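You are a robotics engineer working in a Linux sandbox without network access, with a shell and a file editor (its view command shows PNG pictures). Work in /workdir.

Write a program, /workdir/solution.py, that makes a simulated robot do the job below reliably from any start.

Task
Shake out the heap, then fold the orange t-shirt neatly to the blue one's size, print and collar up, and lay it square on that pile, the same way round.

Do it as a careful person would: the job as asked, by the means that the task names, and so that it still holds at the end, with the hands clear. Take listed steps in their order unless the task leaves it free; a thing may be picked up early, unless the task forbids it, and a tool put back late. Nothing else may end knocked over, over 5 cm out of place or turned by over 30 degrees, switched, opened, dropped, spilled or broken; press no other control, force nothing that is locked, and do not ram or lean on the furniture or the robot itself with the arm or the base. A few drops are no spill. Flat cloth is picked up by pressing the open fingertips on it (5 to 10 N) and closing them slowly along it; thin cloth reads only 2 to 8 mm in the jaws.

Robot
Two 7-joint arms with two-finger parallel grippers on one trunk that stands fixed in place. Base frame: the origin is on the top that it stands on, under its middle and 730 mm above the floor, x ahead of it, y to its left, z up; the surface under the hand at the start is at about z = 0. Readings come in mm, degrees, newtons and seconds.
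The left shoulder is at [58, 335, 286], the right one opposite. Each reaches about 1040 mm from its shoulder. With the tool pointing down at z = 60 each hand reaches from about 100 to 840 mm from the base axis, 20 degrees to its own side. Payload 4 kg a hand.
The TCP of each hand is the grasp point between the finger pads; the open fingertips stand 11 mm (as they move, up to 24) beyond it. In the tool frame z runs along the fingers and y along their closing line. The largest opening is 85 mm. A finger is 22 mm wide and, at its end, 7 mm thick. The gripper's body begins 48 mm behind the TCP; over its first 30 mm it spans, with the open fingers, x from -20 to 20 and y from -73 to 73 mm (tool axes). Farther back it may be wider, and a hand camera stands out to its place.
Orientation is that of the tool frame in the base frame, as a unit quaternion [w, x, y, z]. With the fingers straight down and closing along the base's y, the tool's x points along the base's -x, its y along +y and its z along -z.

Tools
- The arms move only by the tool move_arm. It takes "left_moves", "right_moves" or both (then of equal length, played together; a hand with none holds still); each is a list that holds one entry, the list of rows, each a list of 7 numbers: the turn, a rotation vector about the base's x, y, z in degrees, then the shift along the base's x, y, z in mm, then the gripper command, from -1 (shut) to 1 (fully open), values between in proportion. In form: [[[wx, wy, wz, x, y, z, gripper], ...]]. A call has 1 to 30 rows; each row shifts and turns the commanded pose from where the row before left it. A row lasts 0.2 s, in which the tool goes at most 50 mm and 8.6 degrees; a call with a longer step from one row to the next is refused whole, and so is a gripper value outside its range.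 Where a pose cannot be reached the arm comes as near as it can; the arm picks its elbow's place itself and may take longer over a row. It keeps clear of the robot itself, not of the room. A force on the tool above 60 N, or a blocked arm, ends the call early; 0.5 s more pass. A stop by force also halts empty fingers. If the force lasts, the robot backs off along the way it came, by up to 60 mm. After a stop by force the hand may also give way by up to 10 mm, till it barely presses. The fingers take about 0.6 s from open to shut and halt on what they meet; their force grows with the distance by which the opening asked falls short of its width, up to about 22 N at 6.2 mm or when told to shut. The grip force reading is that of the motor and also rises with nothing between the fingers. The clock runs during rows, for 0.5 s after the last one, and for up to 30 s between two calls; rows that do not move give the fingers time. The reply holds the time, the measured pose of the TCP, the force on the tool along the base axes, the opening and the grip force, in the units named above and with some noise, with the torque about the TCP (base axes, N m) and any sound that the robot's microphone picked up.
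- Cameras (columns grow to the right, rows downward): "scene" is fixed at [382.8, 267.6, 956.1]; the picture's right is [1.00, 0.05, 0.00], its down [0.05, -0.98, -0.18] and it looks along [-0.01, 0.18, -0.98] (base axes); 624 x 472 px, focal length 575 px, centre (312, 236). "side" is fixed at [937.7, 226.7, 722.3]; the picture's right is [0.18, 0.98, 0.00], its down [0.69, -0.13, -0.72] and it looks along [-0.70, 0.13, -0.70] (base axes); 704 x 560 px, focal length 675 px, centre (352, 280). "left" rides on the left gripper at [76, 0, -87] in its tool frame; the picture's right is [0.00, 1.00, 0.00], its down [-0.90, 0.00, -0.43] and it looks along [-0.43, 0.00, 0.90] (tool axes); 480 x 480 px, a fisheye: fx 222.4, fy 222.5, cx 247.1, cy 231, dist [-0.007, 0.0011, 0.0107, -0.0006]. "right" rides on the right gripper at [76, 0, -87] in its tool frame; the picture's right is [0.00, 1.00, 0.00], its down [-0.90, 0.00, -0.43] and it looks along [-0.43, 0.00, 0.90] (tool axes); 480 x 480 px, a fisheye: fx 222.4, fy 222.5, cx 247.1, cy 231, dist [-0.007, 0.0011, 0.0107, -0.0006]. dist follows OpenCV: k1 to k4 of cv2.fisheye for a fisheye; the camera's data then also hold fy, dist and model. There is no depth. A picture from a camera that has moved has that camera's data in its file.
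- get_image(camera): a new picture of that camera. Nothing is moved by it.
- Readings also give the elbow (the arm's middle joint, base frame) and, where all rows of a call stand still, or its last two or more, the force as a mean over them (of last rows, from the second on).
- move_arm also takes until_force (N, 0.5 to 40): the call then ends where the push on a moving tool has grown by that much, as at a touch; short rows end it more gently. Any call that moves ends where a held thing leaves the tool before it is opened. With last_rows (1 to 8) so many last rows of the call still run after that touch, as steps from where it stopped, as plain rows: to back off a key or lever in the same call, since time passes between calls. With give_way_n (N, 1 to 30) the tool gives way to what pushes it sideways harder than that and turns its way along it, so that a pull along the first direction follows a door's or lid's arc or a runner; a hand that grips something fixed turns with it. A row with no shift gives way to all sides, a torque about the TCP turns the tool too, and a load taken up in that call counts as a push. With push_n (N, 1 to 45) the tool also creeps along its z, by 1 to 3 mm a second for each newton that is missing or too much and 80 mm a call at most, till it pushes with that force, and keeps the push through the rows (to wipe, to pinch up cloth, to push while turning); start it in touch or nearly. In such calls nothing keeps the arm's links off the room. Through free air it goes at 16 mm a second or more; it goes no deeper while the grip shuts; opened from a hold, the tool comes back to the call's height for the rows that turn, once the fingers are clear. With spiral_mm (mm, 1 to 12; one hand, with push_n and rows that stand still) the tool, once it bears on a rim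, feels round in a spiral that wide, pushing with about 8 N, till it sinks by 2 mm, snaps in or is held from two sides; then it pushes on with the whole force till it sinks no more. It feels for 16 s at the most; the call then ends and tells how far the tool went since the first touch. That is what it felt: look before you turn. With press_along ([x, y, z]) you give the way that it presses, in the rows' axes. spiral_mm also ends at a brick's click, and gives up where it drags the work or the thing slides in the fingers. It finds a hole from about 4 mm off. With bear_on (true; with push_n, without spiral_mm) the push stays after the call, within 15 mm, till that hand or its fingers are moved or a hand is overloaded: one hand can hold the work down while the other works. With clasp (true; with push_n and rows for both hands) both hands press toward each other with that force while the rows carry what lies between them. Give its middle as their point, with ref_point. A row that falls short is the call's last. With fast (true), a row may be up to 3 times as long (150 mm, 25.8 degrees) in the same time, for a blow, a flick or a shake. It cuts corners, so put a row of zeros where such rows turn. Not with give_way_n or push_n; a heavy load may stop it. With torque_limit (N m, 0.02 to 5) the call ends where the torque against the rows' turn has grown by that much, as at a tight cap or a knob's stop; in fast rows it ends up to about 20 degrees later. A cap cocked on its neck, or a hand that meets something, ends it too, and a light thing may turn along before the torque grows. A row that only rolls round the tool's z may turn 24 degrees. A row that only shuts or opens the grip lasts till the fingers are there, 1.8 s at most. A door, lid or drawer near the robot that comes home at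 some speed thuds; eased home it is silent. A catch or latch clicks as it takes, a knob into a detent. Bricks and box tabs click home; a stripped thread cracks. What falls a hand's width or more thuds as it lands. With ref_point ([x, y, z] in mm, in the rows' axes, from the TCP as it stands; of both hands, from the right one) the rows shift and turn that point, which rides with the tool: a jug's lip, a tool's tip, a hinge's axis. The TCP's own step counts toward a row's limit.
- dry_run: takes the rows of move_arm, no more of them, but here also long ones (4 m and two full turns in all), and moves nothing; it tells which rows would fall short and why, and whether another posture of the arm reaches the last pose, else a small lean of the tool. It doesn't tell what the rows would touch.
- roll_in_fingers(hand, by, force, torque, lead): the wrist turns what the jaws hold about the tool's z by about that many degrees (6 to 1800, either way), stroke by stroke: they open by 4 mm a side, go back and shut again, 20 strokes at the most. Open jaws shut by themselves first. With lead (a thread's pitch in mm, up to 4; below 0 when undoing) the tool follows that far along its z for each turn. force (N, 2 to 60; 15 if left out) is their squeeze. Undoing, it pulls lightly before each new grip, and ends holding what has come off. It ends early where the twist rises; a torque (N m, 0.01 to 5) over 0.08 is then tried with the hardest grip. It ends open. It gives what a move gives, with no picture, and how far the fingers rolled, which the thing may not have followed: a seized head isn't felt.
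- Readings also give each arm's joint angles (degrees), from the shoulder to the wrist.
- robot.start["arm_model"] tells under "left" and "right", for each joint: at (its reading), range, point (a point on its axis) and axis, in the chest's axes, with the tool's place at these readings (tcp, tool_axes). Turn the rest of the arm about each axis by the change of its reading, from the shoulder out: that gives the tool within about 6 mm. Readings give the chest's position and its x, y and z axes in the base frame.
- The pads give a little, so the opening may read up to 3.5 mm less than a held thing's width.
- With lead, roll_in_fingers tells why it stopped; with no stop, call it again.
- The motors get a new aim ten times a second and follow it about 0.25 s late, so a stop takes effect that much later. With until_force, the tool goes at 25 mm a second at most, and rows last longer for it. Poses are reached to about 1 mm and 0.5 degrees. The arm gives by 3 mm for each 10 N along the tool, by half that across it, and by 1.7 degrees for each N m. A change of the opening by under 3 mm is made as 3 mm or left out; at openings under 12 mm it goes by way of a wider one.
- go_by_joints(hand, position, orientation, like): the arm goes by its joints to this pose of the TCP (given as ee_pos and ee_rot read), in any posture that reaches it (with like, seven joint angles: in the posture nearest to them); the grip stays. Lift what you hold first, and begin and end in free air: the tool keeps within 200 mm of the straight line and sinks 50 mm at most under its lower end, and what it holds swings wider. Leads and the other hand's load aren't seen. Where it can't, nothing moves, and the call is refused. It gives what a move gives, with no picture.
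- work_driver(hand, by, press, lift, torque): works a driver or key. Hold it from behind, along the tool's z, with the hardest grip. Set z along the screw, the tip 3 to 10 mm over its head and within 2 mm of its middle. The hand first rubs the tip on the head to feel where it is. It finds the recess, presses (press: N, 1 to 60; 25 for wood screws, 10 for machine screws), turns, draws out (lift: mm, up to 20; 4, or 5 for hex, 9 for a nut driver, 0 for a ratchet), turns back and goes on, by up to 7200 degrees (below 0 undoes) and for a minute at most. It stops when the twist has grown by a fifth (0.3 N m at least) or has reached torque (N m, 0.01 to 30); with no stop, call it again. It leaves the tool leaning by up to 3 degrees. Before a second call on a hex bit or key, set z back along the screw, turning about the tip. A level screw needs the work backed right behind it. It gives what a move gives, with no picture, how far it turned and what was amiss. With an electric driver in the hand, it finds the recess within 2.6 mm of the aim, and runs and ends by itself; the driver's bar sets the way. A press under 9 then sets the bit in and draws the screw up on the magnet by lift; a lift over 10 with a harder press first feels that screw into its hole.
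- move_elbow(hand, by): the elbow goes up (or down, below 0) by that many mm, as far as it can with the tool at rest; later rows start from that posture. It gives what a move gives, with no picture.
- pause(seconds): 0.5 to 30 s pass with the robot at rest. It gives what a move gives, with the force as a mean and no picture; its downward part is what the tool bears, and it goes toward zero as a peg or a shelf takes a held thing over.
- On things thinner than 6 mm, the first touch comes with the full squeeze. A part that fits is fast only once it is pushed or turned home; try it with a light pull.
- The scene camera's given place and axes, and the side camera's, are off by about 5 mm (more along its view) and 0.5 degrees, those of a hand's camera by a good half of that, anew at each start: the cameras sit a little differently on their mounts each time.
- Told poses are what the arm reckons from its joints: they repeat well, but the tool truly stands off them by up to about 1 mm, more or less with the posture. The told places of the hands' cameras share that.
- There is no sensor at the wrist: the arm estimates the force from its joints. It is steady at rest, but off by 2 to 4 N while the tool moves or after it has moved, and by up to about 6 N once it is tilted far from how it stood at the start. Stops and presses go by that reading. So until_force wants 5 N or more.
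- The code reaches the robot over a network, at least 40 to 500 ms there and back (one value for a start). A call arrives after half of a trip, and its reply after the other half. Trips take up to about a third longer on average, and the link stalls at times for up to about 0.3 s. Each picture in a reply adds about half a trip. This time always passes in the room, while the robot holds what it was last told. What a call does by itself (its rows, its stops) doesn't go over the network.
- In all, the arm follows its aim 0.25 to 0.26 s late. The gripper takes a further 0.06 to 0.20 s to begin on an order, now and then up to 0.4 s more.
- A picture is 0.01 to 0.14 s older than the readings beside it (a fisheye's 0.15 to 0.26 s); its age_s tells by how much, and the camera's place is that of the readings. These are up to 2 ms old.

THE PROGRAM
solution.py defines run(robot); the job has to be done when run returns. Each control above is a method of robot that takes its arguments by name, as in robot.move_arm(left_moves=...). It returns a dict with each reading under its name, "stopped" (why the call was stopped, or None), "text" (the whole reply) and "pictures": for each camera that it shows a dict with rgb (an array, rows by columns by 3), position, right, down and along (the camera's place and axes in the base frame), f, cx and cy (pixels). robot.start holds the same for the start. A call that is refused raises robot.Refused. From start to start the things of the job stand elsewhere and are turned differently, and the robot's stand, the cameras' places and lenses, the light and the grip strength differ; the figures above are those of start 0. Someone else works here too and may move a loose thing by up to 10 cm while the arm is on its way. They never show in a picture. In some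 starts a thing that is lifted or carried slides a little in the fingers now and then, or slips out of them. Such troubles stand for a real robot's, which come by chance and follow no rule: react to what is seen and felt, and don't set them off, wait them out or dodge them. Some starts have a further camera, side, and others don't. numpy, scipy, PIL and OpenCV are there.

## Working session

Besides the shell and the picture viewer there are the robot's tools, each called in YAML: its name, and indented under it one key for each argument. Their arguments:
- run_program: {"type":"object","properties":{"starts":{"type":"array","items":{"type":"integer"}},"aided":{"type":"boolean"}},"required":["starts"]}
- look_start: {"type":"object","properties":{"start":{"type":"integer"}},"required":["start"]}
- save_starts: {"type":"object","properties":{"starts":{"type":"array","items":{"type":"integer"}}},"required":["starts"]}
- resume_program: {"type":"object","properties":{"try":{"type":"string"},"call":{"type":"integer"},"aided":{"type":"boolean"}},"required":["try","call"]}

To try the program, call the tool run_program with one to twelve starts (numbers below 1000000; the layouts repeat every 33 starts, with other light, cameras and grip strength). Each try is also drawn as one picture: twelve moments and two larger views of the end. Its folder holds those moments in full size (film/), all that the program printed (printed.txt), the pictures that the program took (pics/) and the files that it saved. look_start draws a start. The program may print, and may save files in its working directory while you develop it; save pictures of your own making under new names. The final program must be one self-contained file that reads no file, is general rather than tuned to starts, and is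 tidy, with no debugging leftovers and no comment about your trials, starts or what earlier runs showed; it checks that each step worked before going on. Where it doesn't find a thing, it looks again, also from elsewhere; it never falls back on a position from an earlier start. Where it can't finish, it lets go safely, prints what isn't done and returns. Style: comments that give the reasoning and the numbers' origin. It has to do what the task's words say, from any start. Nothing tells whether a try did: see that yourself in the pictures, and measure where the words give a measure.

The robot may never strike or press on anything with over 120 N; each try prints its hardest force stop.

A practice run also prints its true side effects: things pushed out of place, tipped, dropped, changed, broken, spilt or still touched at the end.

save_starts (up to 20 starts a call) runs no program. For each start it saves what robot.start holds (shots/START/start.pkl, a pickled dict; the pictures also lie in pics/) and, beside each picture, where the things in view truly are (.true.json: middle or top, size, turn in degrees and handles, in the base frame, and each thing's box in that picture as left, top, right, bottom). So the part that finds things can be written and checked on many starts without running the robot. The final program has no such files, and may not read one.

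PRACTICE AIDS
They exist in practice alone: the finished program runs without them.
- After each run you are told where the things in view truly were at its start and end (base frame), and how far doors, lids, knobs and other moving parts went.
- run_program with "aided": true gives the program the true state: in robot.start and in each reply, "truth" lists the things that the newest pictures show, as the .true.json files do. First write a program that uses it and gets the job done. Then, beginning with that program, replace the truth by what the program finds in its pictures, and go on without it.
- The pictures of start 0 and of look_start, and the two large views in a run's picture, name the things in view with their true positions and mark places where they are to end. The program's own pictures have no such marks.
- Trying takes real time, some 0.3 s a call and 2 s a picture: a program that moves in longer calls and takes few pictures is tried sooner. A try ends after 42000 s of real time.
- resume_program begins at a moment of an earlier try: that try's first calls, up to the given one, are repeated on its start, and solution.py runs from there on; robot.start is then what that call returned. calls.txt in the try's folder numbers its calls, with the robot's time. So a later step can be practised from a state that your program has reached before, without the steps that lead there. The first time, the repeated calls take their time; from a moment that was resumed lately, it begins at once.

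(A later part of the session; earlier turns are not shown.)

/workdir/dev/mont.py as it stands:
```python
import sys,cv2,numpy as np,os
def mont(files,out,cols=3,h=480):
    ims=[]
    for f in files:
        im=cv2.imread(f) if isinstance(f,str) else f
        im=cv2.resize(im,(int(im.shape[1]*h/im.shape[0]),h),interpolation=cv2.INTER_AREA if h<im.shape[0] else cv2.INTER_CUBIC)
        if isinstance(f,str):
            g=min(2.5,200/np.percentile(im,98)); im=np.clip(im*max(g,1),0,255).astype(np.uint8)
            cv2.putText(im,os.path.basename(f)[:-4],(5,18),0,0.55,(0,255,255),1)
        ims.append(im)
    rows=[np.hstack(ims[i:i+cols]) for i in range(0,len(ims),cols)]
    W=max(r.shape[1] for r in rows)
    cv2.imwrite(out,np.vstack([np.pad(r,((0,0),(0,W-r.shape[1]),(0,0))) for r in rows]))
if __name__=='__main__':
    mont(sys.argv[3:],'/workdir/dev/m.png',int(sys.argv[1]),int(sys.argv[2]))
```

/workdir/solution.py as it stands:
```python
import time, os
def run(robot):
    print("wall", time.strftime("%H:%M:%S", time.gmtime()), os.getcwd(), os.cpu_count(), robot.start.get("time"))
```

```bash
cd /workdir; ls runs; ls dev; nproc
```

```text
003_start5
004_start14
004_start18
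004_start21
004_start5
005_start14
005_start16
005_start18
005_start21
005_start38
005_start42
005_start47
005_start49
005_start5
005_start51
005_start54
005_start9
006_start66
006_start68
006_start69
006_start77
006_start80
006_start83
006_start88
006_start89
006_start91
006_start92
006_start95
006_start97
007_start100
007_start102
007_start107
007_start108
007_start110
007_start113
007_start115
007_start116
007_start117
007_start118
007_start120
007_start122
008_start11
008_start14
008_start16
008_start17
008_start19
008_start21
008_start22
008_start23
008_start26
008_start3
008_start8
008_start9
009_start0
009_start1
009_start12
009_start15
009_start2
009_start20
009_start28
009_start30
009_start5
009_start6
009_start7
009_start9
010_start132
010_start133
010_start134
010_start135
010_start136
010_start138
010_start140
010_start144
010_start146
010_start151
010_start152
010_start158
011_start137
011_start139
011_start141
011_start143
011_start145
011_start147
011_start149
011_start154
011_start156
011_start159
011_start160
011_start166
012_start198
012_start199
012_start201
012_start202
012_start203
012_start204
012_start207
012_start213
012_start214
012_start220
012_start225
012_start226
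013_start233
013_start239
013_start243
013_start245
013_start248
013_start249
013_start251
013_start254
013_start256
013_start260
013_start262
013_start263
014_start270
014_start271
014_start274
014_start275
014_start277
014_start281
014_start283
014_start285
014_start288
014_start290
014_start292
014_start294
015_start300
015_start301
015_start303
015_start306
015_start310
015_start313
015_start315
015_start317
015_start318
015_start319
015_start322
015_start325
016_start331
016_start334
016_start340
016_start342
016_start343
016_start344
016_start345
016_start349
016_start353
016_start354
016_start357
016_start358
017_start353
018_start345
base0.py
base1.py
base2.py
bl.py
cache.py
cache_006.pkl
cache_007.pkl
cache_008.pkl
cr.py
cuffs.py
e1.py
e2.py
ed.py
exp.py
exp2.py
exp_008.py
fin.py
fit.py
fit2.py
flats.py
fm.py
fm2.py
fs.py
geo.py
hist.py
hl.py
hs.pkl
hs.py
hs2.py
kin.py
lay.py
layouts.pkl
lg.sh
lib.py
ln.py
looks.py
m.png
m1.png
mk.sh
mock.py
mont.py
o1.png
o1.py
o2.py
o3.py
o4.py
ov0.png
ov1.png
overview.py
p1.py
pc.py
pick.py
pk.py
pl.py
prof.py
rel.py
res.py
res2.py
res3.py
rp.py
seq.py
sf.py
show.py
sl.pkl
sl.py
sn.py
sn2.py
solution_016.py
src_006
src_007
src_008
src_009
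src_010
src_011
src_012
src_013
src_014
src_015
src_016
st.py
t1.py
t10.py
t11.py
t12.py
t2.py
t3.py
t4.py
t5.py
t6.py
t7.py
t8.py
t9.py
tail.py
tc.py
top.py
tr.pkl
tr.py
tz.py
v8.py
v9.py
variants.py
why.py
wy.py
xf.py
z.py
2
```

```bash
cd /workdir/dev; export OMP_NUM_THREADS=1; cat ln.py; timeout 200 python ln.py 015 016 2>&1 | tail -40
```

```text
# ln.py run... : each lay on the pile: packet before, bite, leans at release, outcome
import sys,glob,re,pickle,numpy as np,lib as L
from scipy.spatial.transform import Rotation as R
M=pickle.load(open('../shots/0/start.pkl','rb'))['arm_model']
def fk(h,q):
    m=M[h];Q=R.identity();js=m['joints'] if 'joints' in m else m
    for x,a0,a in zip(m['axis'],m['at'],q): Q=Q*R.from_rotvec(np.array(x)*(a-a0),degrees=True)
    return Q.apply(np.array(m['tool_axes']))
for run in sys.argv[1:]:
  for d in sorted(glob.glob(f'../runs/{run}_start*')):
    log=open(d+'/log.txt').read();v=eval(log.split('\n')[0][8:])
    if v.get('ONE_STACK'):continue
    for m in re.finditer(r'lay_on_pile.release .*',log):
        a,b=log[:m.start()],log[m.end():]
        if '\nbox' not in b: continue
        b=b[:b.index('\n',b.index('\nbox')+1)];n=re.findall(r'box (\d+)',b)[-1];k=pickle.load(open(d+'/look_%03d.pkl'%int(n),'rb'));T,B=k['T'],k['B']
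        ax=L.toward(B['yaw']+90);c=np.array(B['centre'][:2]);qs=re.findall(r'lay_on_pile.carry .*\n +#q (\S+) (\S+)',a)[-1]
        le=[np.degrees(np.arcsin(L.local(fk(h,eval(q))[2][:2],0,ax))) for h,q in zip(L.HANDS,qs)]
        s0=eval(re.findall(r'box \d+ \S+ \S+ (\S+)',a[:a.rindex('plan stack [')].rsplit('\npile',1)[0].rsplit('photograph',2)[0])[-1]) if 0 else None
        i=a.rindex('plan stack [');bx=[x for x in re.findall(r'box (\d+) \S+ \S+ (\S+)',a[:i])];k0=pickle.load(open(d+'/look_%03d.pkl'%int(bx[-1][0]),'rb'))['T']
        oc=np.array(k0['own_corners'])[:,:2];ne=np.array(k0['neck'][:2]);ax0=L.unit(ne-k0['centre'][:2])
        wid=re.findall(r'touch_down .*? w(\S+) .*? w(\S+)',a)[-1];g=re.findall(r'lay_on_pile.carry .*? w(\S+) .*? w(\S+)',a)[-1]
        C=L.local(np.array(T['corners'])[:,:2],c,ax);nk=L.local(np.array(T['neck'][:2]),c,ax);hm=L.local(np.array(T['own_corners'])[:2,:2],c,ax)
        print(run[1:],d.split('start')[1],'len0',bx[-1][1],'over',np.rint((ne-oc[:2])@ax0).astype(int),'open',wid[0][:2],'grip',*g,'lean fwd',np.rint([le[0][1],le[1][1]]).astype(int),'-> top',int(T['top_z']),re.findall(r'box \d+ \S+ \S+ (\S+)',b)[-1],'neck',int(nk[1]),T['neck'][2],'hem',hm[:,1].astype(int),'corn',np.sort(C[:,1]).astype(int))
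15 300 len0 [176,215] over [21 26] open 70 grip 7.6 8.8 lean fwd [30 13] -> top 74 [200,210] neck 100 46.0 hem [87 91] corn [-99 -92  84 102]
15 303 len0 [179,217] over [21 26] open 70 grip 7.2 7.9 lean fwd [-21   0] -> top 76 [186,217] neck 98 43.0 hem [89 86] corn [-101  -99   99  104]
15 306 len0 [176,215] over [32 15] open 70 grip 6.5 6.8 lean fwd [1 0] -> top 76 [199,214] neck 96 43.0 hem [78 81] corn [-107  -99   81   99]
15 315 len0 [175,214] over [ -6 -18] open 75 grip 8.0 7.2 lean fwd [0 0] -> top 91 [187,209] neck 96 47.0 hem [82 83] corn [-112 -103   83   96]
15 317 len0 [176,215] over [6 5] open 61 grip 7.4 9.0 lean fwd [29 29] -> top 93 [211,199] neck 101 56.0 hem [112 103] corn [-86 -84 103 108]
15 318 len0 [173,212] over [12 10] open 61 grip 7.3 7.3 lean fwd [0 0] -> top 75 [185,213] neck 103 43.0 hem [91 85] corn [-99 -91  89 102]
15 322 len0 [175,215] over [22 35] open 71 grip 9.0 8.0 lean fwd [ -1 -15] -> top 84 [185,212] neck 96 43.0 hem [83 79] corn [-107  -88   95  106]
16 331 len0 [175,215] over [63 69] open 85 grip 7.3 7.9 lean fwd [ -1 -37] -> top 91 [186,214] neck 62 46.0 hem [54 24] corn [-122 -102   81   94]
16 334 len0 [176,217] over [52 37] open 79 grip 8.4 8.4 lean fwd [ -1 -29] -> top 85 [187,215] neck 72 43.0 hem [59 77] corn [-118  -94   89  109]
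16 340 len0 [180,221] over [60 75] open 85 grip 8.8 8.4 lean fwd [-17  -1] -> top 87 [208,200] neck 72 44.0 hem [61 47] corn [-110 -100   64   80]
16 342 len0 [175,214] over [29 37] open 76 grip 6.0 7.7 lean fwd [  0 -12] -> top 86 [201,215] neck 83 43.0 hem [73 53] corn [-112 -105   84  107]
16 343 len0 [176,217] over [61 68] open 86 grip 7.1 7.1 lean fwd [  0 -29] -> top 84 [210,217] neck 72 43.0 hem [29  4] corn [-121  -85   86   89]
16 344 len0 [172,212] over [35 39] open 76 grip 8.2 9.4 lean fwd [ 0 -1] -> top 86 [201,206] neck 85 43.0 hem [74 73] corn [-101  -97   90   93]
16 344 len0 [172,213] over [53 51] open 85 grip 10.1 9.8 lean fwd [-1  0] -> top 82 [187,210] neck 95 43.0 hem [65 68] corn [-103 -102   88   94]
16 345 len0 [179,217] over [43 30] open 80 grip 6.5 7.1 lean fwd [-3  0] -> top 83 [204,210] neck 84 43.0 hem [62 74] corn [-112  -99   78   84]
16 345 len0 [179,217] over [25 21] open 75 grip 8.0 8.0 lean fwd [-5  0] -> top 81 [196,218] neck 86 47.0 hem [74 80] corn [-103 -103  100  103]
16 349 len0 [179,217] over [53 56] open 85 grip 8.4 9.5 lean fwd [-23   0] -> top 83 [184,219] neck 81 43.0 hem [68 57] corn [-119 -106   86   97]
16 353 len0 [174,216] over [46 40] open 85 grip 9.7 6.4 lean fwd [ -1 -23] -> top 85 [188,209] neck 98 43.0 hem [66 75] corn [-103  -95   82  102]
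16 353 len0 [174,215] over [45 54] open 85 grip 8.7 9.2 lean fwd [ -1 -23] -> top 94 [187,206] neck 87 44.0 hem [71 63] corn [-114  -93   68  109]
16 354 len0 [179,216] over [56 65] open 85 grip 9.5 9.1 lean fwd [-12   0] -> top 87 [183,200] neck 85 43.0 hem [67 51] corn [-105 -103   80   83]
16 354 len0 [179,216] over [67 62] open 85 grip 9.1 9.5 lean fwd [-12  -1] -> top 90 [190,200] neck 79 43.0 hem [54 54] corn [-108 -105   61   90]
16 357 len0 [176,217] over [67 74] open 85 grip 7.0 9.2 lean fwd [ -1 -44] -> top 89 [188,219] neck 71 43.0 hem [33 11] corn [-126 -107   59   77]
16 357 len0 [175,215] over [73 61] open 85 grip 10.0 10.0 lean fwd [  0 -44] -> top 83 [197,232] neck 92 43.0 hem [47 49] corn [-121 -109   93  101]
16 358 len0 [176,215] over [48 65] open 82 grip 6.8 7.6 lean fwd [30 23] -> top 91 [204,207] neck 81 51.0 hem [68 52] corn [-112  -86   61   80]
```

```bash
cd /workdir; for s in 015_start300 015_start303 015_start318 016_start342 016_start345; do echo $s; grep '^END' runs/$s/log.txt | cut -c1-1100; done; ls runs/016_start342 runs/016_start342/pics | head -30; cat dev/res3.py dev/pk.py dev/sn2.py dev/lg.sh
```

```text
015_start300
END t 482.7 {'name': 'orange t-shirt', 'centre': [301.0, 195.0, 316.0], 'corners': [[196.0, 164.0, 320.0], [344.0, 97.0, 195.0], [360.0, 182.0, 140.0], [306.0, 314.0, 186.0]], 'top_z': 561.0, 'own_corners': [[272.0, 176.0, 228.0], [341.0, 208.0, 89.0], [279.0, 199.0, 133.0], [310.0, 179.0, 532.0]], 'lies_open': 0.14, 'neck': [209.0, 173.0, 370.0]} {'name': 'folded blue t-shirt', 'centre': [356.0, 479.0, 31.0], 'size': [189.0, 229.0, 21.0], 'yaw': 108.0, 'tilt': 0, 'foot_top_z': [21.0, 42.0]}
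015_start303
END t 489.0 {'name': 'orange t-shirt', 'centre': [272.0, -11.0, 5.0], 'corners': [[259.0, 241.0, 0.0], [82.0, -208.0, 16.0], [388.0, -181.0, 6.0], [403.0, 138.0, 2.0]], 'top_z': 38.0, 'own_corners': [[82.0, -208.0, 16.0], [336.0, -71.0, 16.0], [255.0, 232.0, 6.0], [410.0, -153.0, 4.0]], 'lies_open': 0.63, 'neck': [408.0, 84.0, 2.0]} {'name': 'folded blue t-shirt', 'centre': [628.0, -257.0, 31.0], 'size': [189.0, 229.0, 21.0], 'yaw': 38.0, 'tilt': 0, 'foot_top_z': [21.0, 42.0]}
015_start318
END t 495.7 {'name': 'orange t-shirt', 'centre': [484.0, -120.0, 10.0], 'corners': [[269.0, -195.0, 8.0], [581.0, -321.0, 5.0], [689.0, -12.0, 7.0], [368.0, 112.0, 2.0]], 'top_z': 36.0, 'own_corners': [[368.0, 112.0, 2.0], [269.0, -195.0, 8.0], [581.0, -321.0, 5.0], [683.0, -23.0, 1.0]], 'lies_open': 0.65, 'neck': [558.0, -152.0, 2.0]} {'name': 'folded blue t-shirt', 'centre': [569.0, 221.0, 31.0], 'size': [189.0, 229.0, 21.0], 'yaw': 94.0, 'tilt': 0, 'foot_top_z': [21.0, 42.0]}
016_start342
END t 525.5 {'name': 'orange t-shirt', 'centre': [218.0, 569.0, 56.0], 'corners': [[84.0, 547.0, 73.0], [220.0, 426.0, 40.0], [359.0, 566.0, 50.0], [224.0, 711.0, 52.0]], 'top_z': 86.0, 'own_corners': [[179.0, 490.0, 49.0], [145.0, 559.0, 58.0], [164.0, 626.0, 53.0], [231.0, 515.0, 52.0]], 'lies_open': 0.29, 'neck': [148.0, 510.0, 43.0]} {'name': 'folded blue t-shirt', 'centre': [215.0, 560.0, 31.0], 'size': [189.0, 229.0, 21.0], 'yaw': 131.0, 'tilt': 0, 'foot_top_z': [21.0, 42.0]}
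016_start345
END t 911.3 {'name': 'orange t-shirt', 'centre': [579.0, -210.0, 55.0], 'corners': [[550.0, -75.0, 44.0], [443.0, -208.0, 60.0], [595.0, -344.0, 62.0], [714.0, -202.0, 44.0]], 'top_z': 81.0, 'own_corners': [[493.0, -188.0, 51.0], [549.0, -113.0, 52.0], [594.0, -187.0, 53.0], [531.0, -246.0, 50.0]], 'lies_open': 0.28, 'neck': [504.0, -157.0, 47.0]} {'name': 'folded blue t-shirt', 'centre': [579.0, -202.0, 31.0], 'size': [189.0, 229.0, 21.0], 'yaw': 50.0, 'tilt': 0, 'foot_top_z': [21.0, 42.0]}
runs/016_start342:
calls.txt
film
film.png
log.txt
look_002.pkl
look_005.pkl
look_009.pkl
look_017.pkl
look_030.pkl
look_044.pkl
look_056.pkl
look_065.pkl
look_073.pkl
look_085.pkl
look_097.pkl
look_110.pkl
look_118.pkl
look_126.pkl
look_134.pkl
look_142.pkl
look_148.pkl
look_159.pkl
look_163.pkl
look_169.pkl
look_173.pkl
look_192.pkl
pics
printed.txt
solution.py
# res3.py run h [starts...] : every lay: strip, packet on the table, packet on the pile
import sys,re
from pk import *
run,h=sys.argv[1],int(sys.argv[2]);A=[];B=[]
for s in sys.argv[3:] or [d.split('start')[1] for d in sorted(glob.glob(f'../runs/{run}_start*'))]:
    log=open(f'../runs/{run}_start{s}/log.txt').read()
    for m in re.finditer(r'plan stack \[',log):
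        if 'lay_on_pile' not in log[m.start():].split('\nbox')[0] or '\nbox' not in log[m.start():]: continue
        i=log.rindex('plan fold [',0,m.start());A.append(view(run,s,re.findall(r'box (\d+) ',log[i:])[0]));B.append(view(run,s,re.findall(r'box (\d+) ',log[m.start():])[0],58))
ims=[]
for k in range(0,len(A),6): pad=[A[0]*0]*(6-len(A[k:k+6]));ims+=A[k:k+6]+pad+B[k:k+6]+pad
mont(ims,'m.png',6,h)
# pk.py cols h run:start:look[:z] ... : packet in its own frame, at 0.7 mm a pixel
import sys,glob,re,cv2
from seq import *
def view(run,s,n,z=20,w=150):
    d=load(f'../runs/{run}_start{s}/look_{int(n):03d}.pkl');log=open(f'../runs/{run}_start{s}/log.txt').read()
    b=min(re.findall(r'box (\d+) (\S+) (\S+) (.*)',log)[::-1],key=lambda b:abs(int(b[0])-int(n)))[1:];o=np.array(eval(b[0]),float);ax=L.toward(float(b[1]))
    if z>40 and d['B']: o=np.array(d['B']['centre'][:2]);ax=L.toward(d['B']['yaw']+90)
    v=min(d['V'],key=lambda v:L.length(np.array(v.camera['position'][:2])-o))
    g=L.placed(np.stack(np.meshgrid(np.arange(-w,w,.5),np.arange(w,-w,-.5)),-1),o,ax)
    im=cv2.remap(np.asarray(v.camera['rgb'],np.uint8)[...,::-1],v.project(np.dstack([g,g[...,0]*0+z]))[0].astype(np.float32),None,cv2.INTER_CUBIC)
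    im=np.clip(im*(215/np.percentile(im,97)),0,255).astype(np.uint8)
    for x in(-94,94):im[::8,2*(w+x)]=255
    for x in(-114,114):im[2*(w+x),::8]=255
    if d['T']:
        for q,col in zip(d['T']['own_corners']+[d['T']['neck']],[(255,0,0),(255,255,0),(0,255,0),(0,255,255),(255,255,255)]):
            u=L.local(np.array(q[:2]),o,ax);cv2.circle(im,(int(2*(w+u[0])),int(2*(w-u[1]))),5,col,-1)
    cv2.putText(im,f'{s}:{n} {b[2]}',(3,20),0,.7,(0,255,255),2);return im
if __name__=='__main__':
    mont([view(*a.split(':')[:3],*map(int,a.split(':')[3:])) for a in sys.argv[3:]],'m.png',int(sys.argv[1]),int(sys.argv[2]))
# sn2.py run cols h half_mm "calls-substring" start... : fixed cameras' snapshots cropped round the true shirt
import os,sys,glob,re,cv2,json,numpy as np
from mont import mont
run,cols,h,half=sys.argv[1],*map(int,sys.argv[2:5]);idx=eval(sys.argv[5]);ims=[]
for s in sys.argv[6:]:
    at={}
    for l in open(f'../runs/{run}_start{s}/log.txt'):
        if re.match(r'\d+ ',l): n=int(l.split()[0])
        if '#T' in l: p=l.split();at[n]=np.mean(eval(p[1])+[eval(p[2])],0)
    gi=[int(l.split()[0]) for l in open(f'../runs/{run}_start{s}/calls.txt') if 'get_image' in l];al=[f for f in sorted(glob.glob(f'../runs/{run}_start{s}/pics/*.png')) if '/000_' not in f];assert len(gi)==len(al),(len(gi),len(al))
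    cs=[at[max(k for k in at if k<=n+5)] for n,f in zip(gi,al) if '_side' in f or '_scene' in f]
    fs=sorted(glob.glob(f'../runs/{run}_start{s}/pics/*_s[ic]*.png'));fs=[f for f in fs if '/000_' not in f];per=2 if any('side' in f for f in fs) else 1
    for i in idx:
      for j in range(per):
        try: f,c=fs[i*per+j],cs[i*per+j]
        except IndexError: continue
        if os.environ.get('C','s') not in f[-10:] and per==2: continue
        k=json.load(open(f[:-4]+'.json')) if os.path.exists(f[:-4]+'.json') else json.load(open(sorted(glob.glob(os.path.dirname(f)+'/*'+f[f.rindex('_'):-4]+'.json'))[0]))
        im=cv2.imread(f);r=c-k['position'];z=r@k['along'];u,v=int(k['cx']+k['f']*(r@k['right'])/z),int(k['cy']+k['f']*(r@k['down'])/z);n=int(half*k['f']/z)
        im=np.clip(im*min(2.5,max(1,210/np.percentile(im,97))),0,255).astype(np.uint8)
        im=cv2.warpAffine(im,np.array([[h/2/n,0,(n-u)*h/2/n],[0,h/2/n,(n-v)*h/2/n]]),(h,h),flags=cv2.INTER_CUBIC);cv2.putText(im,s+':'+f.split('/')[-1][:6],(3,14),0,.45,(0,255,255));ims.append(im)
mont(ims,'m.png',cols,h)
# lg.sh run start from to
awk -v a=$3 -v b=$4 '/^[0-9]+ /{n=$1} n>=a&&n<=b' /workdir/runs/$1_start$2/log.txt | grep -v "${5:-#}\|stops so far\|^plan look\|^pile" | sed 's/ real [0-9]*//; s/ cpu.*//; s/the force on the tool//' | cut -c1-170
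```

```bash
cd /workdir/dev; export OMP_NUM_THREADS=1; C=side python sn2.py 016 5 300 190 "[-5,-4,-3,-2,-1]" 342 345 353 344 2>&1 | tail -3; ls -la m.png
```

```text
-rw-r--r-- 1 agent agent 2451982 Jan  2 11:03 m.png
```

View /workdir/dev/m.png

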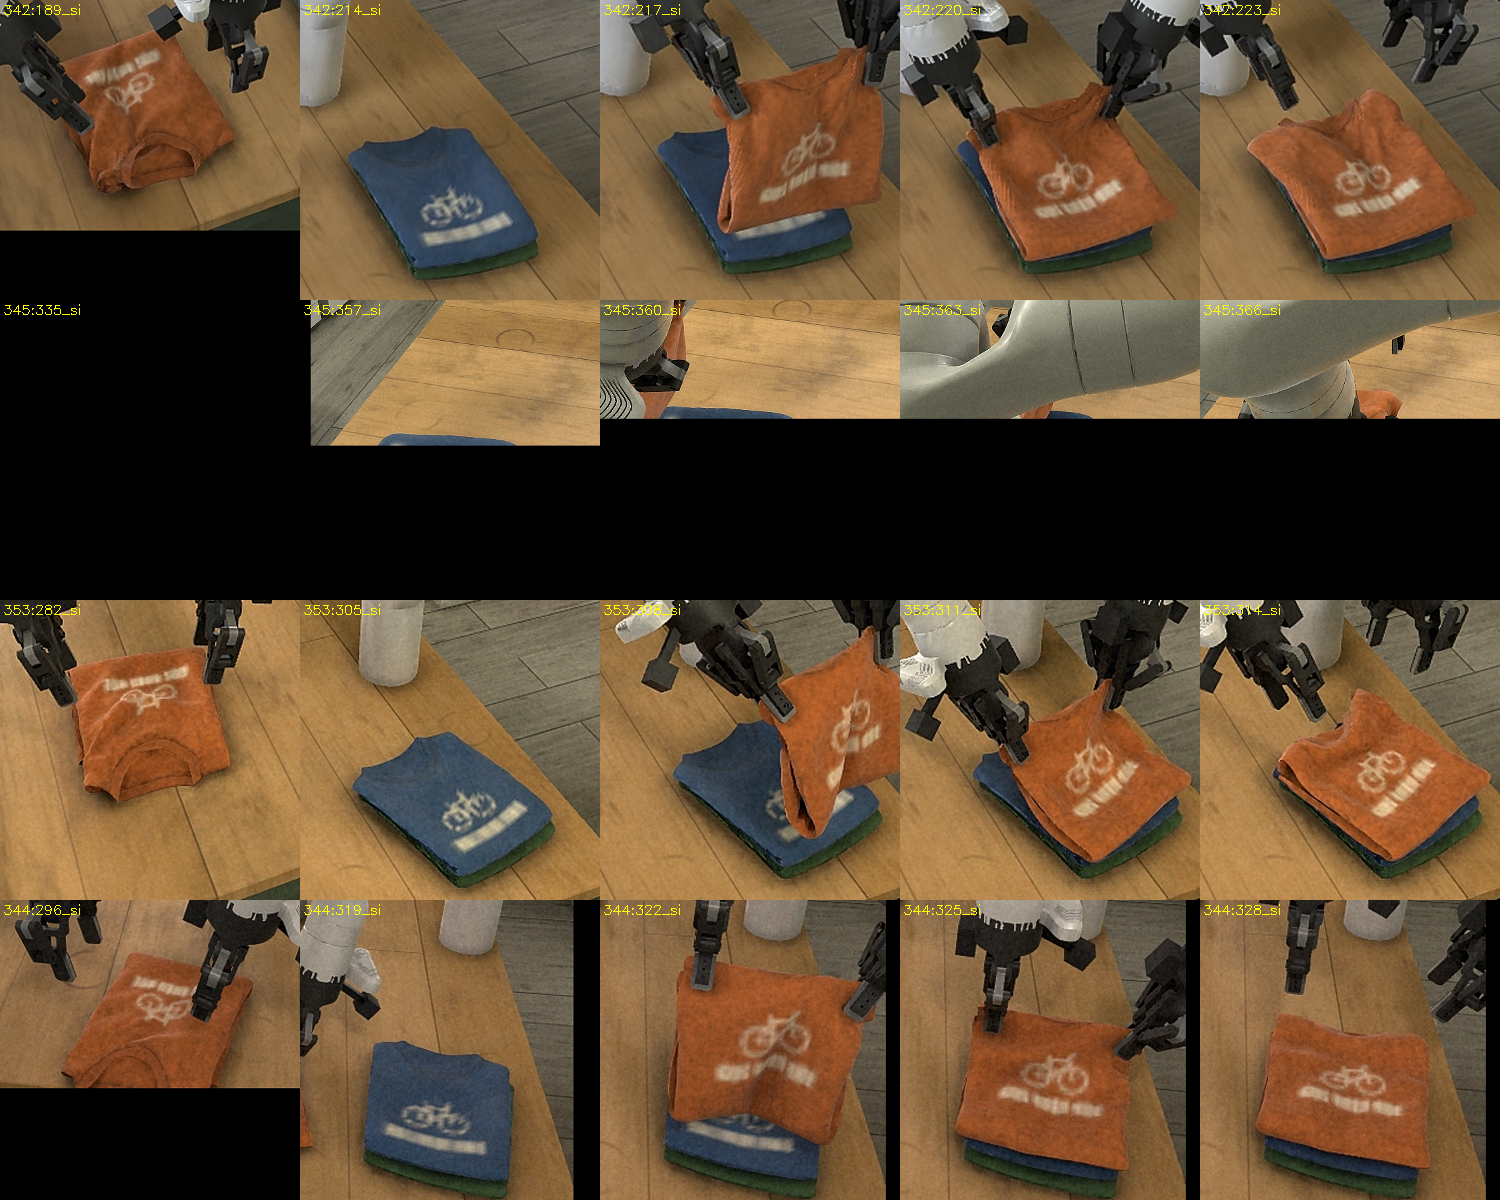

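```bash
cd /workdir/dev; for d in src_0*; do echo "== $d"; grep -h -A4 "^def .*stack\|^def .*packet\|^def .*tow" $d/*.py | grep -v '^--' | cut -c1-170 | head -16; done; for r in 005_start14 006_start66 008_start11 009_start0; do echo "=== $r"; grep -n '"""' ../runs/$r/solution.py | grep -i "pile\|packet" | cut -c1-180; done; cat exp_008.py | head -70
```

```text
== src_006
def toward(angle):
    return np.stack([np.cos(np.radians(angle)), np.sin(np.radians(angle))], -1)


def right_of(v):
def stack_poses(pile, heading, size, lean):
    """Hang the packet over the pile's collar edge and trail it out toward the other edge."""
    way, hang = -pile.axis, size - PACKET_BITE + 10
    end = pile.centre + way * (size / 2 - PACKET_OVER)
    start = end - way * (hang + LEAD)
== src_007
def toward(angle):
    return np.stack([np.cos(np.radians(angle)), np.sin(np.radians(angle))], -1)


def right_of(v):
def stack_poses(pile, heading, size, lean):
    """Hang the packet over the pile's collar edge and trail it out toward the other edge."""
    way, hang = -pile.axis, size - PACKET_BITE + 10
    end = pile.centre + way * (size / 2 - PACKET_OVER)
    start = end - way * (hang + LEAD)
== src_008
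def toward(angle):
    return np.stack([np.cos(np.radians(angle)), np.sin(np.radians(angle))], -1)


def right_of(v):
def towing(packet, share, centre, axis):
    """Ways [version, step] on which a packet can be towed by a point of its rim, as its centres and axes."""
    offset = unit(packet.size * share)
    first, last = placed(offset, 0, packet.axis), placed(offset, 0, axis)
    start, end = packet.centre - AXLE * first, centre - AXLE * last
def tow_track(packet, share, centres, axes, grounds, lift, lean):
    offset = packet.size * share
    grip = pinch_poses(packet.point(*share), -placed(unit(offset), 0, packet.axis), PACKET_LAYERS, PACKET_BITE, ground=grounds[0])
    points, ways = placed(offset - unit(offset) * PACKET_BITE, centres, axes), placed(unit(offset), 0, axes)
    headings = grip[SHUT][HEADING] + np.unwrap(bearing(axes), period=360) - bearing(axes[0])
def slide_track(packet, centre, axis, turn, ground):
== src_009
def toward(angle):
    return np.stack([np.cos(np.radians(angle)), np.sin(np.radians(angle))], -1)


def right_of(v):
def tow_track(edge, outward, goal, way, grounds):
    """Take a packet by its side and draw it along 'way' till that side lies at goal.

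    Onto the pile, the side is carried so high that its drooping corners clear the top.
    """
== src_010
def toward(angle):
    return np.stack([np.cos(np.radians(angle)), np.sin(np.radians(angle))], -1)


def right_of(v):
def cross_fold_plans(ends, half_widths, packet_length):
    """Both hands fold the strip's collar end over its hem end, or else the hem end over the collar end.

    They take it where the sides lie on it, and lean apart.
    """
def tow_track(edge, outward, goal, way, lean):
    """Take a packet by a side and draw it along 'way' onto the pile, till that side lies at goal.

    Taken by the side away from the pile, it turns over like a page. The side is carried
    so high that only the packet's far edge brushes the pile.
== src_011
def toward(angle):
    return np.stack([np.cos(np.radians(angle)), np.sin(np.radians(angle))], -1)


def right_of(v):
def cross_fold_plans(ends, half_widths, packet_length):
    """Both hands fold the strip's collar end over its hem end, or else the hem end over the collar end.

    They take it where the sides lie on it.
    """
def stack_plans(centres, axes, size, print_up, pile, touchdown):
    """Both hands lift the packet by its open end and lay it on the pile, fold first.

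    Shoulders and hem are held together, so no fold can open. Either face may come up, as the packet hangs free.
    """
== src_012
def toward(angle):
    return np.stack([np.cos(np.radians(angle)), np.sin(np.radians(angle))], -1)


def right_of(v):
def cross_fold_plans(collar, inward, half_width, packet_length):
    """Both hands fold the strip's collar end over its hem end. They take it where the sides lie on it."""
    # The collar's tips end the strip, 8 mm beyond the shoulders.
    return np.concatenate([
        either_way(*(fold_track(placed((side * (half_width - 20), 8), collar, inward), inward, 2 * (packet_length + 6), 4, 36,
def stack_plans(centres, axes, size, pile, touchdown):
    """Both hands lift the packet by its open end and lay it on the pile, fold first.

    Shoulders and hem are held together, so no fold can open.
    """
== src_013
def toward(angle):
    return np.stack([np.cos(np.radians(angle)), np.sin(np.radians(angle))], -1)


def right_of(v):
def cross_fold_plans(collar, inward, half_width, packet_length):
    """Both hands fold the strip's collar end over its hem end. They take it where the sides lie on it."""
    # The collar's tips end the strip, 8 mm beyond the shoulders.
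    return np.concatenate([
        either_way(*(fold_track(placed((side * (half_width - 20), 8), collar, inward), inward, 2 * (packet_length + 6), 4, 36,
def stack_plans(centres, axes, size, pile, touchdown):
    """Both hands lift the packet by its open end and lay it on the pile, fold first.

    Shoulders and hem are held together, so no fold can open.
    """
== src_014
def toward(angle):
    return np.stack([np.cos(np.radians(angle)), np.sin(np.radians(angle))], -1)


def right_of(v):
def cross_fold_plans(collar, inward, half_width, packet_length):
    """Both hands fold the strip's collar end over its hem end. They take it where the sides lie on it.

    The strip is stiff: on an arc much lower than half the packet's length it pushes the hem half along.
    """
def stack_plans(centres, axes, size, pile, touchdown):
    """Both hands lift the packet by its open end and lay it on the pile, fold first.

    Shoulders and hem are held together, so no fold can open.
    """
== src_015
def toward(angle):
    return np.stack([np.cos(np.radians(angle)), np.sin(np.radians(angle))], -1)


def right_of(v):
def cross_fold_plans(collar, inward, half_width, packet_length):
    """Both hands fold the strip's collar end over its hem end. They take it where the sides lie on it.

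    The strip is stiff: on an arc much lower than half the packet's length it pushes the hem half along.
    """
def stack_plans(centres, axes, size, pile, touchdown):
    """Both hands lift the packet by its open end and lay it on the pile, fold first.

    Shoulders and hem are held together, so no fold can open.
    """
== src_016
def toward(angle):
    return np.stack([np.cos(np.radians(angle)), np.sin(np.radians(angle))], -1)


def right_of(v):
def cross_fold_plans(collar, inward, half_width, packet_length):
    """Both hands fold the strip's collar end over its hem end. They take it where the sides lie on it.

    The strip is stiff: on an arc much lower than half the packet's length it pushes the hem half along.
    """
def stack_plans(centres, axes, size, pile, touchdown):
    """Both hands lift the packet by its open end and lay it on the pile, fold first.

    Shoulders and hem are held together, so no fold can open.
    """
=== 005_start14
=== 006_start66
1:"""Shake out a t-shirt, fold it to the size of the folded ones and lay it on their pile.
630:    """What the hand cameras have shown so far of the table and the pile."""
838:    """Hang the packet over the pile's collar edge and trail it out toward the other edge."""
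1081:        """Fold the flat shirt to the pile's size; returns the packet, which lies print down."""
=== 008_start11
1:"""Shake out a t-shirt, fold it to the size of the folded ones and lay it on their pile.
719:    """What the hand cameras have shown so far of the table and the pile."""
965:    """Ways [version, step] on which a packet can be towed by a point of its rim, as its centres and axes."""
1313:        """Fold the flat shirt to the pile's size; returns the packet."""
=== 009_start0
1:"""Shake out a t-shirt, fold it to the size of the folded ones and lay it on their pile.
740:    """What the hand cameras have shown so far of the table and the pile."""
1042:    """Take a packet by its side and draw it along 'way' till that side lies at goal.
1441:        """Fold the flat shirt to the pile's size; laying the collar half over the hem turns the print up."""
1469:        """Where the packet's middle is before it is drawn onto the pile."""
1478:        """Slide the packet beside the pile, the same way round, or as far toward that as one hand can."""
1499:        """Draw the shirt off the pile the way it came, by the part that lies on it."""
1508:        """How far the packet's corners lie from the pile's edges."""


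# ======================= experiments (development only) =======================
OPS=[]
SH=dict(FL=(.5,-.5),FR=(-.5,-.5),NR=(-.5,.5),NL=(.5,.5),L=(.5,0),R=(-.5,0),F=(0,-.5),N=(0,.5))
def rimof(p): return resampled(p.size*np.array([(-.5,-.5),(.5,-.5),(.5,.5),(-.5,.5)]),30)
def tow_cost(self,p,share,c,a):
    pts=placed(p.size*share*.7,c,a);ahead=placed(unit(p.size*share),0,a)
    slip=angle_between(np.diff(pts,axis=-2),ahead[...,1:,:]+ahead[...,:-1,:]).max(-1)
    room=lookup(self.scene.way,placed(rimof(p),c[...,None,:],a[...,None,:])).min((-1,-2))
    return excess(slip,10,15)+excess(10-room,0,15)
def see(self,c,a,ground):
    self.shirt_at=c;v,m=self.scene.find_orange(c,ground+12);b=Box(m,a);self.ground=ground
    say('RESULT off',ints(local(b.centre,c,a)),'turn %.0f'%wrap(bearing(b.axis)-bearing(a)),ints(b.size),'out %.0f full %.2f'%(b.sticks_out,b.fullness));return b
def do_slide(self,p,cs,As,extra,force):
    global PRESS
    old,PRESS=PRESS,force
    try:
        T=np.array([[slide_track(p,c,a,t,self.ground) for t in (w,w-np.copysign(360,w))] for c,a in zip(cs,As) for w in [wrap(bearing(a)-bearing(p.axis))]])
        q=T[...,2:3,:]+(T[...,3:4,:]-T[...,2:3,:])*np.linspace(0,1,12)[1:,None]
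        cost=np.abs(T[...,3,HEADING]-T[...,2,HEADING])/60+length(T[...,3,XY]-T[...,2,XY])/200+np.array(extra)[:,None]
        if not self.ground: cost=cost+self.scene.crowding(placed(rimof(p),q[...,None,XY],toward(q[...,None,HEADING])),8).max(-1)
        plan,(h,k,j)=self.arms.easiest(alone(T),cost);say('slide by',ints(cs[k]-p.centre),'turn',ints(T[k,j,3,HEADING]-T[k,j,2,HEADING]))
        plan[:,3,Z]+=self.touch_down(plan)
        turn=abs(plan[h,3,HEADING]-plan[h,2,HEADING]);self.carry(plan[:,3:4],20);self.arms.follow(plan[:,4:])
    finally: PRESS=old
    return see(self,cs[k],As[k],self.ground)
def op_stage(self,p,name,force=7):
    pile=self.pile;off=unit(p.size*SH[name]);cs,As,ex=[],[],[]
    for bend in np.array([0,1,-1,2,-2,3,-3,4,-4])/1000:
        ang=bearing(placed(off,0,pile.axis));ax=pile.centre-AXLE*toward(ang);got=0
        for i in range(50):
            ax=ax-10*toward(ang);ang+=np.degrees(10*bend);c=ax+AXLE*toward(ang);a=placed(off*(-1,1),0,toward(ang))
            if (np.abs(local(placed(rimof(p),c,a),pile.centre,pile.axis))-pile.size/2).max(1).min()>45+got*40:
                cs.append(c);As.append(a);b=copy.copy(p);b.centre,b.axis=c,a;ex.append(tow_cost(self,b,SH[name],*towing(b,SH[name],pile.centre,pile.axis)).min());got+=1
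                if got==2:break
    return do_slide(self,p,cs,As,ex,force)
def do_tow(self,p,opts,ground,lift,lean):
    T,C,O=[],[],[]
    for name,c,a in opts:
        cs,As=towing(p,SH[name],c,a);cost=tow_cost(self,p,SH[name],cs,As)
        for k in cost.argsort()[:2]:
            for l in {lean,lean/2,0}: T.append(tow_track(p,SH[name],cs[k],As[k],(self.ground,ground),lift,l));C.append(cost[k]+(lean-l)/5);O.append((name,c,a,l,cost[k]))
    plan,(h,k)=self.arms.easiest(alone(np.array(T)),np.array(C));name,c,a,l,cost=O[k]
    say('tow',name,'by',ints(c-p.centre),'turn',ints(wrap(bearing(a)-bearing(p.axis))),'lean',l,'cost %.1f'%cost)
    self.was=p.centre,p.axis,name
    self.pinch(plan);self.carry(plan[:,3:8],20);self.carry(plan[:,8:-3],20);self.release(plan)
    return see(self,c,a,ground)
def op_tow(self,p,names,lift=25,lean=0):
    return do_tow(self,p,[(n,self.pile.centre,s*self.pile.axis) for n in names.split() for s in(1,-1)],PILE_TOP,lift,lean)
def op_off(self,p):
    p=do_tow(self,p,[(n,p.centre+(330 if len(n)>1 else 260)*placed(unit(p.size*SH[n]),0,p.axis),p.axis) for n in SH],0,10,0);self.pile=self.scene.find_pile();return p
def op_nudge(self,p,force=4):
    c,a=self.pile.centre,self.pile.axis*np.sign(self.pile.axis@p.axis)
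    if length(c-p.centre)<10 and a@p.axis>.995: c,a=c+(10,10),toward(bearing(a)+10)
    return do_slide(self,p,[c],[a],[0],force)
def op_twist(self,p,by,force):
    return do_slide(self,p,[p.centre+d for d in 60*toward(np.arange(0,360,45))],[toward(bearing(p.axis)+by)]*8,[0]*8,force)
def op_pair(self,p,*a):
    r=self.arms.reading
    try: return do_pair(self,p,*a)
    except NoRoom:
        if self.ground or r is not self.arms.reading: raise
    cs=[np.array([x,y],float) for x in(340,380,420) for y in(-120,-60,0,60)]
    return do_pair(self,do_slide(self,p,cs,[toward(np.array(0. if p.axis[0]>0 else 180.))]*12,[length(c-MIDDLE)/60 for c in cs],7),*a)
def do_pair(self,p,end=.5,roll=0,bite=50):
    pile=self.pile;inward=-p.axis*np.sign(end);across=right_of(inward);hw=p.size[0]/2-20;edge=p.point(0,end)+inward*8*(end>0)
    hang=p.size[1]-bite+5;way=pile.axis;fin=pile.centre+way*(p.size[1]/2-bite-8*(end>0)+10);start=fin-way*(hang+20);P,C=[],[]
    for flip,lb,more,r0,r1 in itertools.product((1,-1),(0,-14,14),(0,-20,20),{roll,0},{roll,0}):
        turn=wrap(bearing(way*flip)-bearing(inward));ac=right_of(way*flip);T=[]
```

```bash
cd /workdir/dev; sed -n 70,140p exp_008.py | cut -c1-220; for d in ../runs/008_start*; do echo "== $d $(head -1 $d/log.txt | cut -c1-200)"; grep -E "^(OP|op|RESULT|slide by|tow |pair|SETBACK)" $d/log.txt | cut -c1-120 | tail -14; done | head -150
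```

```text
        turn=wrap(bearing(way*flip)-bearing(inward));ac=right_of(way*flip);T=[]
        for side,r in((1,r0),(-1,r1)):
            g=pinch_poses(edge+side*across*hw,inward,8,bite,across*(lb-side*14),self.ground);hd=g[SHUT][HEADING];sp=ac*(lb+more-side*14);o=side*ac*hw
            top=edge+inward*hang;mid=right_of(toward(bearing(inward)+turn/2))
            T.append(track(*g,pose(edge+inward*90+side*across*hw,110,hd,across*(lb-side*14)),pose(top+side*across*hw,hang+PILE_TOP+35,hd,across*(lb-side*14)),
              pose((top+start)/2+side*mid*hw,hang+PILE_TOP+40,hd+turn/2,mid*(lb+more/2-side*14)),pose(start+o,hang+PILE_TOP+35,hd+turn,sp-way*r/2),pose(start+o,hang+PILE_TOP,hd+turn,sp-way*r/2),
              pose(fin+o-way*.42*hang,PILE_TOP+.6*hang,hd+turn,sp-way*r*.7),*release_poses(fin+o,way,PILE_TOP+24,hd+turn,sp-way*r,45)))
        P.append(either_way(*T));C.append(abs(more)/15+(2*roll-r0-r1)/15)
    plan,(h,k)=self.arms.easiest(np.stack(P,1),np.array(C));say('pair option',k)
    self.was=p.centre,p.axis,'FL'
    self.pinch(plan);self.carry(plan[:,3:7],(24,30,35,35));self.carry(plan[:,7:-3],20);self.release(plan)
    return see(self,pile.centre,way*np.sign(end),PILE_TOP)
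def stack(self,p):
    import copy as cp;globals()['copy']=cp
    self.pile=self.scene.find_pile();self.ground=0
    for name,*a in OPS:
        say('OP',name,*a)
        if name in('nudge','off') and not self.ground or name in('stage','twist','tow') and self.ground: continue
        try: p=globals()['op_'+name](self,p,*a)
        except Setback as e:
            self.let_go();c=self.shirt_at;p=see(self,c,p.axis,self.ground)
Job.stack=stack
== ../runs/008_start11 variant {'CROSS': 'collar', 'SLEEVE_Z': 8, 'OPS': (('stage', 'FL', 4), ('tow', 'FL', 25, 40), ('nudge', 3), ('off',), ('stage', 'L', 10), ('tow', 'L', 40, 40)), 'ANY_FACE': True}
SETBACK the arms have no room for the next step
SETBACK the arms have no room for the next step
SETBACK the fingers hold no cloth
SETBACK the arms have no room for the next step
SETBACK the arms have no room for the next step
== ../runs/008_start14 variant {'CROSS': 'hem', 'SLEEVE_Z': 8, 'OPS': (('pair', -0.5, 0), ('nudge', 4), ('off',), ('stage', 'FL', 7), ('tow', 'FL', 40, 0)), 'ANY_FACE': True}
pair option 9
RESULT off [1,-4] turn 0 [201,214] out 4 full 0.96
OP nudge 4
slide by [14,10] turn 10
RESULT off [7,-11] turn -9 [200,211] out 3 full 0.96
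OP off
tow L by [-37,-257] turn 0 lean 0 cost 0.0
RESULT off [-14,0] turn 1 [204,210] out 4 full 0.96
OP stage FL 7
slide by [-203,-45] turn -139
RESULT off [-2,-4] turn 4 [201,214] out 4 full 0.96
OP tow FL 40 0
tow FL by [235,286] turn -48 lean 0 cost 0.5
RESULT off [-15,8] turn 3 [201,214] out 6 full 0.96
== ../runs/008_start16 variant {'CROSS': 'collar', 'SLEEVE_Z': 6, 'OPS': (('pair', 0.5, 40), ('nudge', 7), ('off',), ('stage', 'F', 7), ('tow', 'F', 70, 0)), 'ANY_FACE': True}
SETBACK the arms have no room for the next step
SETBACK the arms have no room for the next step
OP pair 0.5 40
SETBACK the arms have no room for the next step
slide by [-203,107] turn 22
RESULT off [3,1] turn 0 [184,216] out 3 full 0.96
pair option 1
RESULT off [0,9] turn -0 [190,239] out 3 full 0.96
OP nudge 7
slide by [19,8] turn 10
RESULT off [-8,17] turn -11 [188,239] out 4 full 0.97
OP off
tow NR by [-304,-128] turn 0 lean 0 cost 0.0
== ../runs/008_start17 variant {'CROSS': 'hem', 'SLEEVE_Z': 5, 'OPS': (('stage', 'FL', 12), ('tow', 'FL', 60, 0), ('nudge', 7), ('off',), ('twist', 90, 7), ('stage', 'FL', 7), ('tow', 'FL', 15, 0)), 'ANY_FACE': True}
slide by [-17,0] turn -14
RESULT off [-10,-8] turn 11 [200,223] out 10 full 0.93
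OP off
tow NR by [95,-316] turn 0 lean 0 cost 0.0
RESULT off [54,-18] turn 22 [148,278] out 125 full 1.26
OP twist 90 7
slide by [42,-42] turn 90
RESULT off [-38,13] turn -32 [164,248] out 133 full 1.28
OP stage FL 7
slide by [-116,-95] turn -57
RESULT off [7,-43] turn -18 [177,286] out 94 full 1.09
OP tow FL 15 0
SETBACK the arms have no room for the next step
RESULT off [23,-42] turn -2 [179,285] out 78 full 1.07
== ../runs/008_start19 variant {'CROSS': 'hem', 'SLEEVE_Z': 4, 'OPS': (('pair', 0.5, 40), ('nudge', 4), ('off',), ('stage', 'FR', 7), ('tow', 'FR', 25, 0)), 'ANY_FACE': True}
pair option 38
RESULT off [-5,-2] turn -4 [178,211] out 4 full 0.97
OP nudge 4
slide by [12,15] turn 14
RESULT off [-16,3] turn -14 [178,210] out 4 full 0.96
OP off
tow R by [-205,-160] turn 0 lean 0 cost 0.0
RESULT off [-5,2] turn 5 [178,220] out 4 full 0.95
OP stage FR 7
slide by [60,446] turn 77
RESULT off [-6,4] turn -10 [177,202] out 11 full 0.98
OP tow FR 25 0
tow FR by [155,-276] turn -68 lean 0 cost 28.9
RESULT off [11,1] turn -11 [182,225] out 6 full 0.92
== ../runs/008_start21 variant {'CROSS': 'collar', 'SLEEVE_Z': 5, 'OPS': (('tow', 'FL FR', 25, 0), ('nudge', 4), ('off',), ('stage', 'F', 7), ('pair', 0.5, 40)), 'ANY_FACE': True}
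SETBACK the arms have no room for the next step
== ../runs/008_start22 variant {'CROSS': 'collar', 'SLEEVE_Z': 4, 'OPS': (('tow', 'FL FR NL NR', 25, 30), ('nudge', 4), ('off',), ('stage', 'FL', 7), ('tow', 'FL', 45, 30)), 'ANY_FACE': True}
SETBACK the arms have no room for the next step
SETBACK the arms have no room for the next step
== ../runs/008_start23 variant {'CROSS': 'hem', 'SLEEVE_Z': 4, 'OPS': (('tow', 'FL FR', 25, 0), ('nudge', 4), ('off',), ('stage', 'L', 7), ('tow', 'L', 100, 0)), 'ANY_FACE': True}
tow FL by [92,337] turn 59 lean 0 cost 2.7
RESULT off [-24,-20] turn 24 [183,229] out 16 full 0.93
OP nudge 4
slide by [-31,-6] turn -24
RESULT off [-13,-9] turn 17 [190,224] out 18 full 0.92
OP off
tow NR by [161,-288] turn 0 lean 0 cost 0.0
RESULT off [69,-58] turn 40 [161,371] out 28 full 0.90
OP stage L 7
slide by [123,-95] turn -131
RESULT off [6,25] turn 27 [164,345] out 31 full 0.89
OP tow L 100 0
tow L by [-230,329] turn 51 lean 0 cost 14.5
RESULT off [-100,14] turn -89 [137,278] out 63 full 1.06
== ../runs/008_start26 variant {'CROSS': 'hem', 'SLEEVE_Z': 6, 'OPS': (('stage', 'L', 7), ('tow', 'L', 70, 30), ('nudge', 4), ('off',), ('stage', 'FL', 7), ('tow', 'FL', 25, 0)), 'ANY_FACE': True}
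SETBACK the arms have no room for the next step
SETBACK the arms have no room for the next step
== ../runs/008_start3 variant {'CROSS': 'collar', 'SLEEVE_Z': 5, 'OPS': (('stage', 'FL', 7), ('tow', 'FL', 25, 0), ('nudge', 4), ('off',), ('stage', 'L', 4), ('tow', 'L', 70, 0)), 'ANY_FACE': True}
SETBACK the arms have no room for the next step
SETBACK the arms have no room for the next step
SETBACK the arms have no room for the next step
SETBACK the arms have no room for the next step
SETBACK the arms have no room for the next step
SETBACK the arms have no room for the next step
SETBACK the arms have no room for the next step
SETBACK the arms have no room for the next step
SETBACK the arms have no room for the next step
SETBACK the arms have no room for the next step
SETBACK the arms have no room for the next step
SETBACK the arms have no room for the next step
SETBACK the arms have no room for the next step
SETBACK the arms have no room for the next step
== ../runs/008_start8 variant {'CROSS': 'collar', 'SLEEVE_Z': 5, 'OPS': (('stage', 'F', 7), ('tow', 'F', 70, 0), ('nudge', 4), ('off',), ('stage', 'FL', 7), ('tow', 'FL', 25, 0)), 'ANY_FACE': True}
SETBACK the arms have no room for the next step
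SETBACK the arms have no room for the next step
SETBACK the arms have no room for the next step
SETBACK the arms have no room for the next step
== ../runs/008_start9 variant {'CROSS': 'hem', 'SLEEVE_Z': 5, 'OPS': (('pair', 0.5, 0), ('pair', 0.5, 40), ('nudge', 4), ('off',), ('stage', 'FL', 7), ('tow', 'FL', 25, 0)), 'ANY_FACE': True}
```

```bash
cd /workdir/runs; for d in 017_start353 018_start345; do echo == $d; ls $d; head -5 $d/calls.txt | cut -c1-200; tail -3 $d/calls.txt | cut -c1-200; wc -l $d/calls.txt; cat $d/printed.txt | head; cat $d/solution.py | head -20; done; grep -n -A14 "^OP nudge" 008_start16/log.txt | grep -v '#q' | cut -c1-200 | head -40
```

```text
== 017_start353
calls.txt
film
film.png
printed.txt
solution.py
1 0.2 s get_image
2 0.7 s get_image
3 6.9 s move_arm
4 7.2 s get_image
5 7.7 s get_image
13 37.3 s move_arm
14 43.4 s move_arm
15 46.2 s move_arm
15 017_start353/calls.txt
wall 07:28:42 /workdir/runs/017_start353 2 46.2
import time, os
def run(robot):
    print("wall", time.strftime("%H:%M:%S", time.gmtime()), os.getcwd(), os.cpu_count(), robot.start.get("time"))
== 018_start345
calls.txt
film
film.png
printed.txt
solution.py
1 0.1 s get_image
2 0.5 s get_image
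3 5.7 s move_arm
4 7.2 s go_by_joints
5 7.5 s get_image
13 27.6 s move_arm
14 32.6 s move_arm
15 36.9 s move_arm
15 018_start345/calls.txt
wall 07:31:47 /workdir/runs/018_start345 2 36.9
import time, os
def run(robot):
    print("wall", time.strftime("%H:%M:%S", time.gmtime()), os.getcwd(), os.cpu_count(), robot.start.get("time"))
441:OP nudge 7
442-plan do_slide [0,0,0] 0/0
443-slide by [19,8] turn 10
444-213 do_slide.touch_down [10] t 400.7 real 8456 | [578,220] z107.4 F[1,2,0] w85.2 | [400,-490] z384.1 F[1,2,0] w45.6 
446-    #T [[555,244,60],[562,181,56],[592,231,69],[582,192,57]] [466,250,41] {'top_z': 80.0, 'lies_open': 0.31}
447-214 do_slide.touch_down [10] t 403.3 real 8514 | [578,220] z62.6 F[0,2,8] w85.6 | [400,-490] z384.1 F[1,2,0] w45.6 
449-    #T [[556,244,56],[562,182,46],[591,232,59],[582,193,51]] [466,250,41] {'top_z': 78.0, 'lies_open': 0.31}
450-215 do_slide.carry [2] t 404.3 real 8562 | [597,226] z61.0 F[-3,2,2] w86.4 | [400,-490] z384.1 F[1,2,0] w45.6 
452-    #T [[558,244,58],[570,184,48],[598,235,60],[591,198,48]] [466,249,40] {'top_z': 82.0, 'lies_open': 0.31}
453-218 op_nudge.do_slide [3] t 406.5 real 8612 | [597,228] z185.0 F[-2,2,0] w85.2 | [400,-490] z384.1 F[1,2,0] w45.6 
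455-    #T [[555,246,57],[567,184,51],[597,235,63],[588,196,53]] [466,249,39] {'top_z': 81.0, 'lies_open': 0.31}
```

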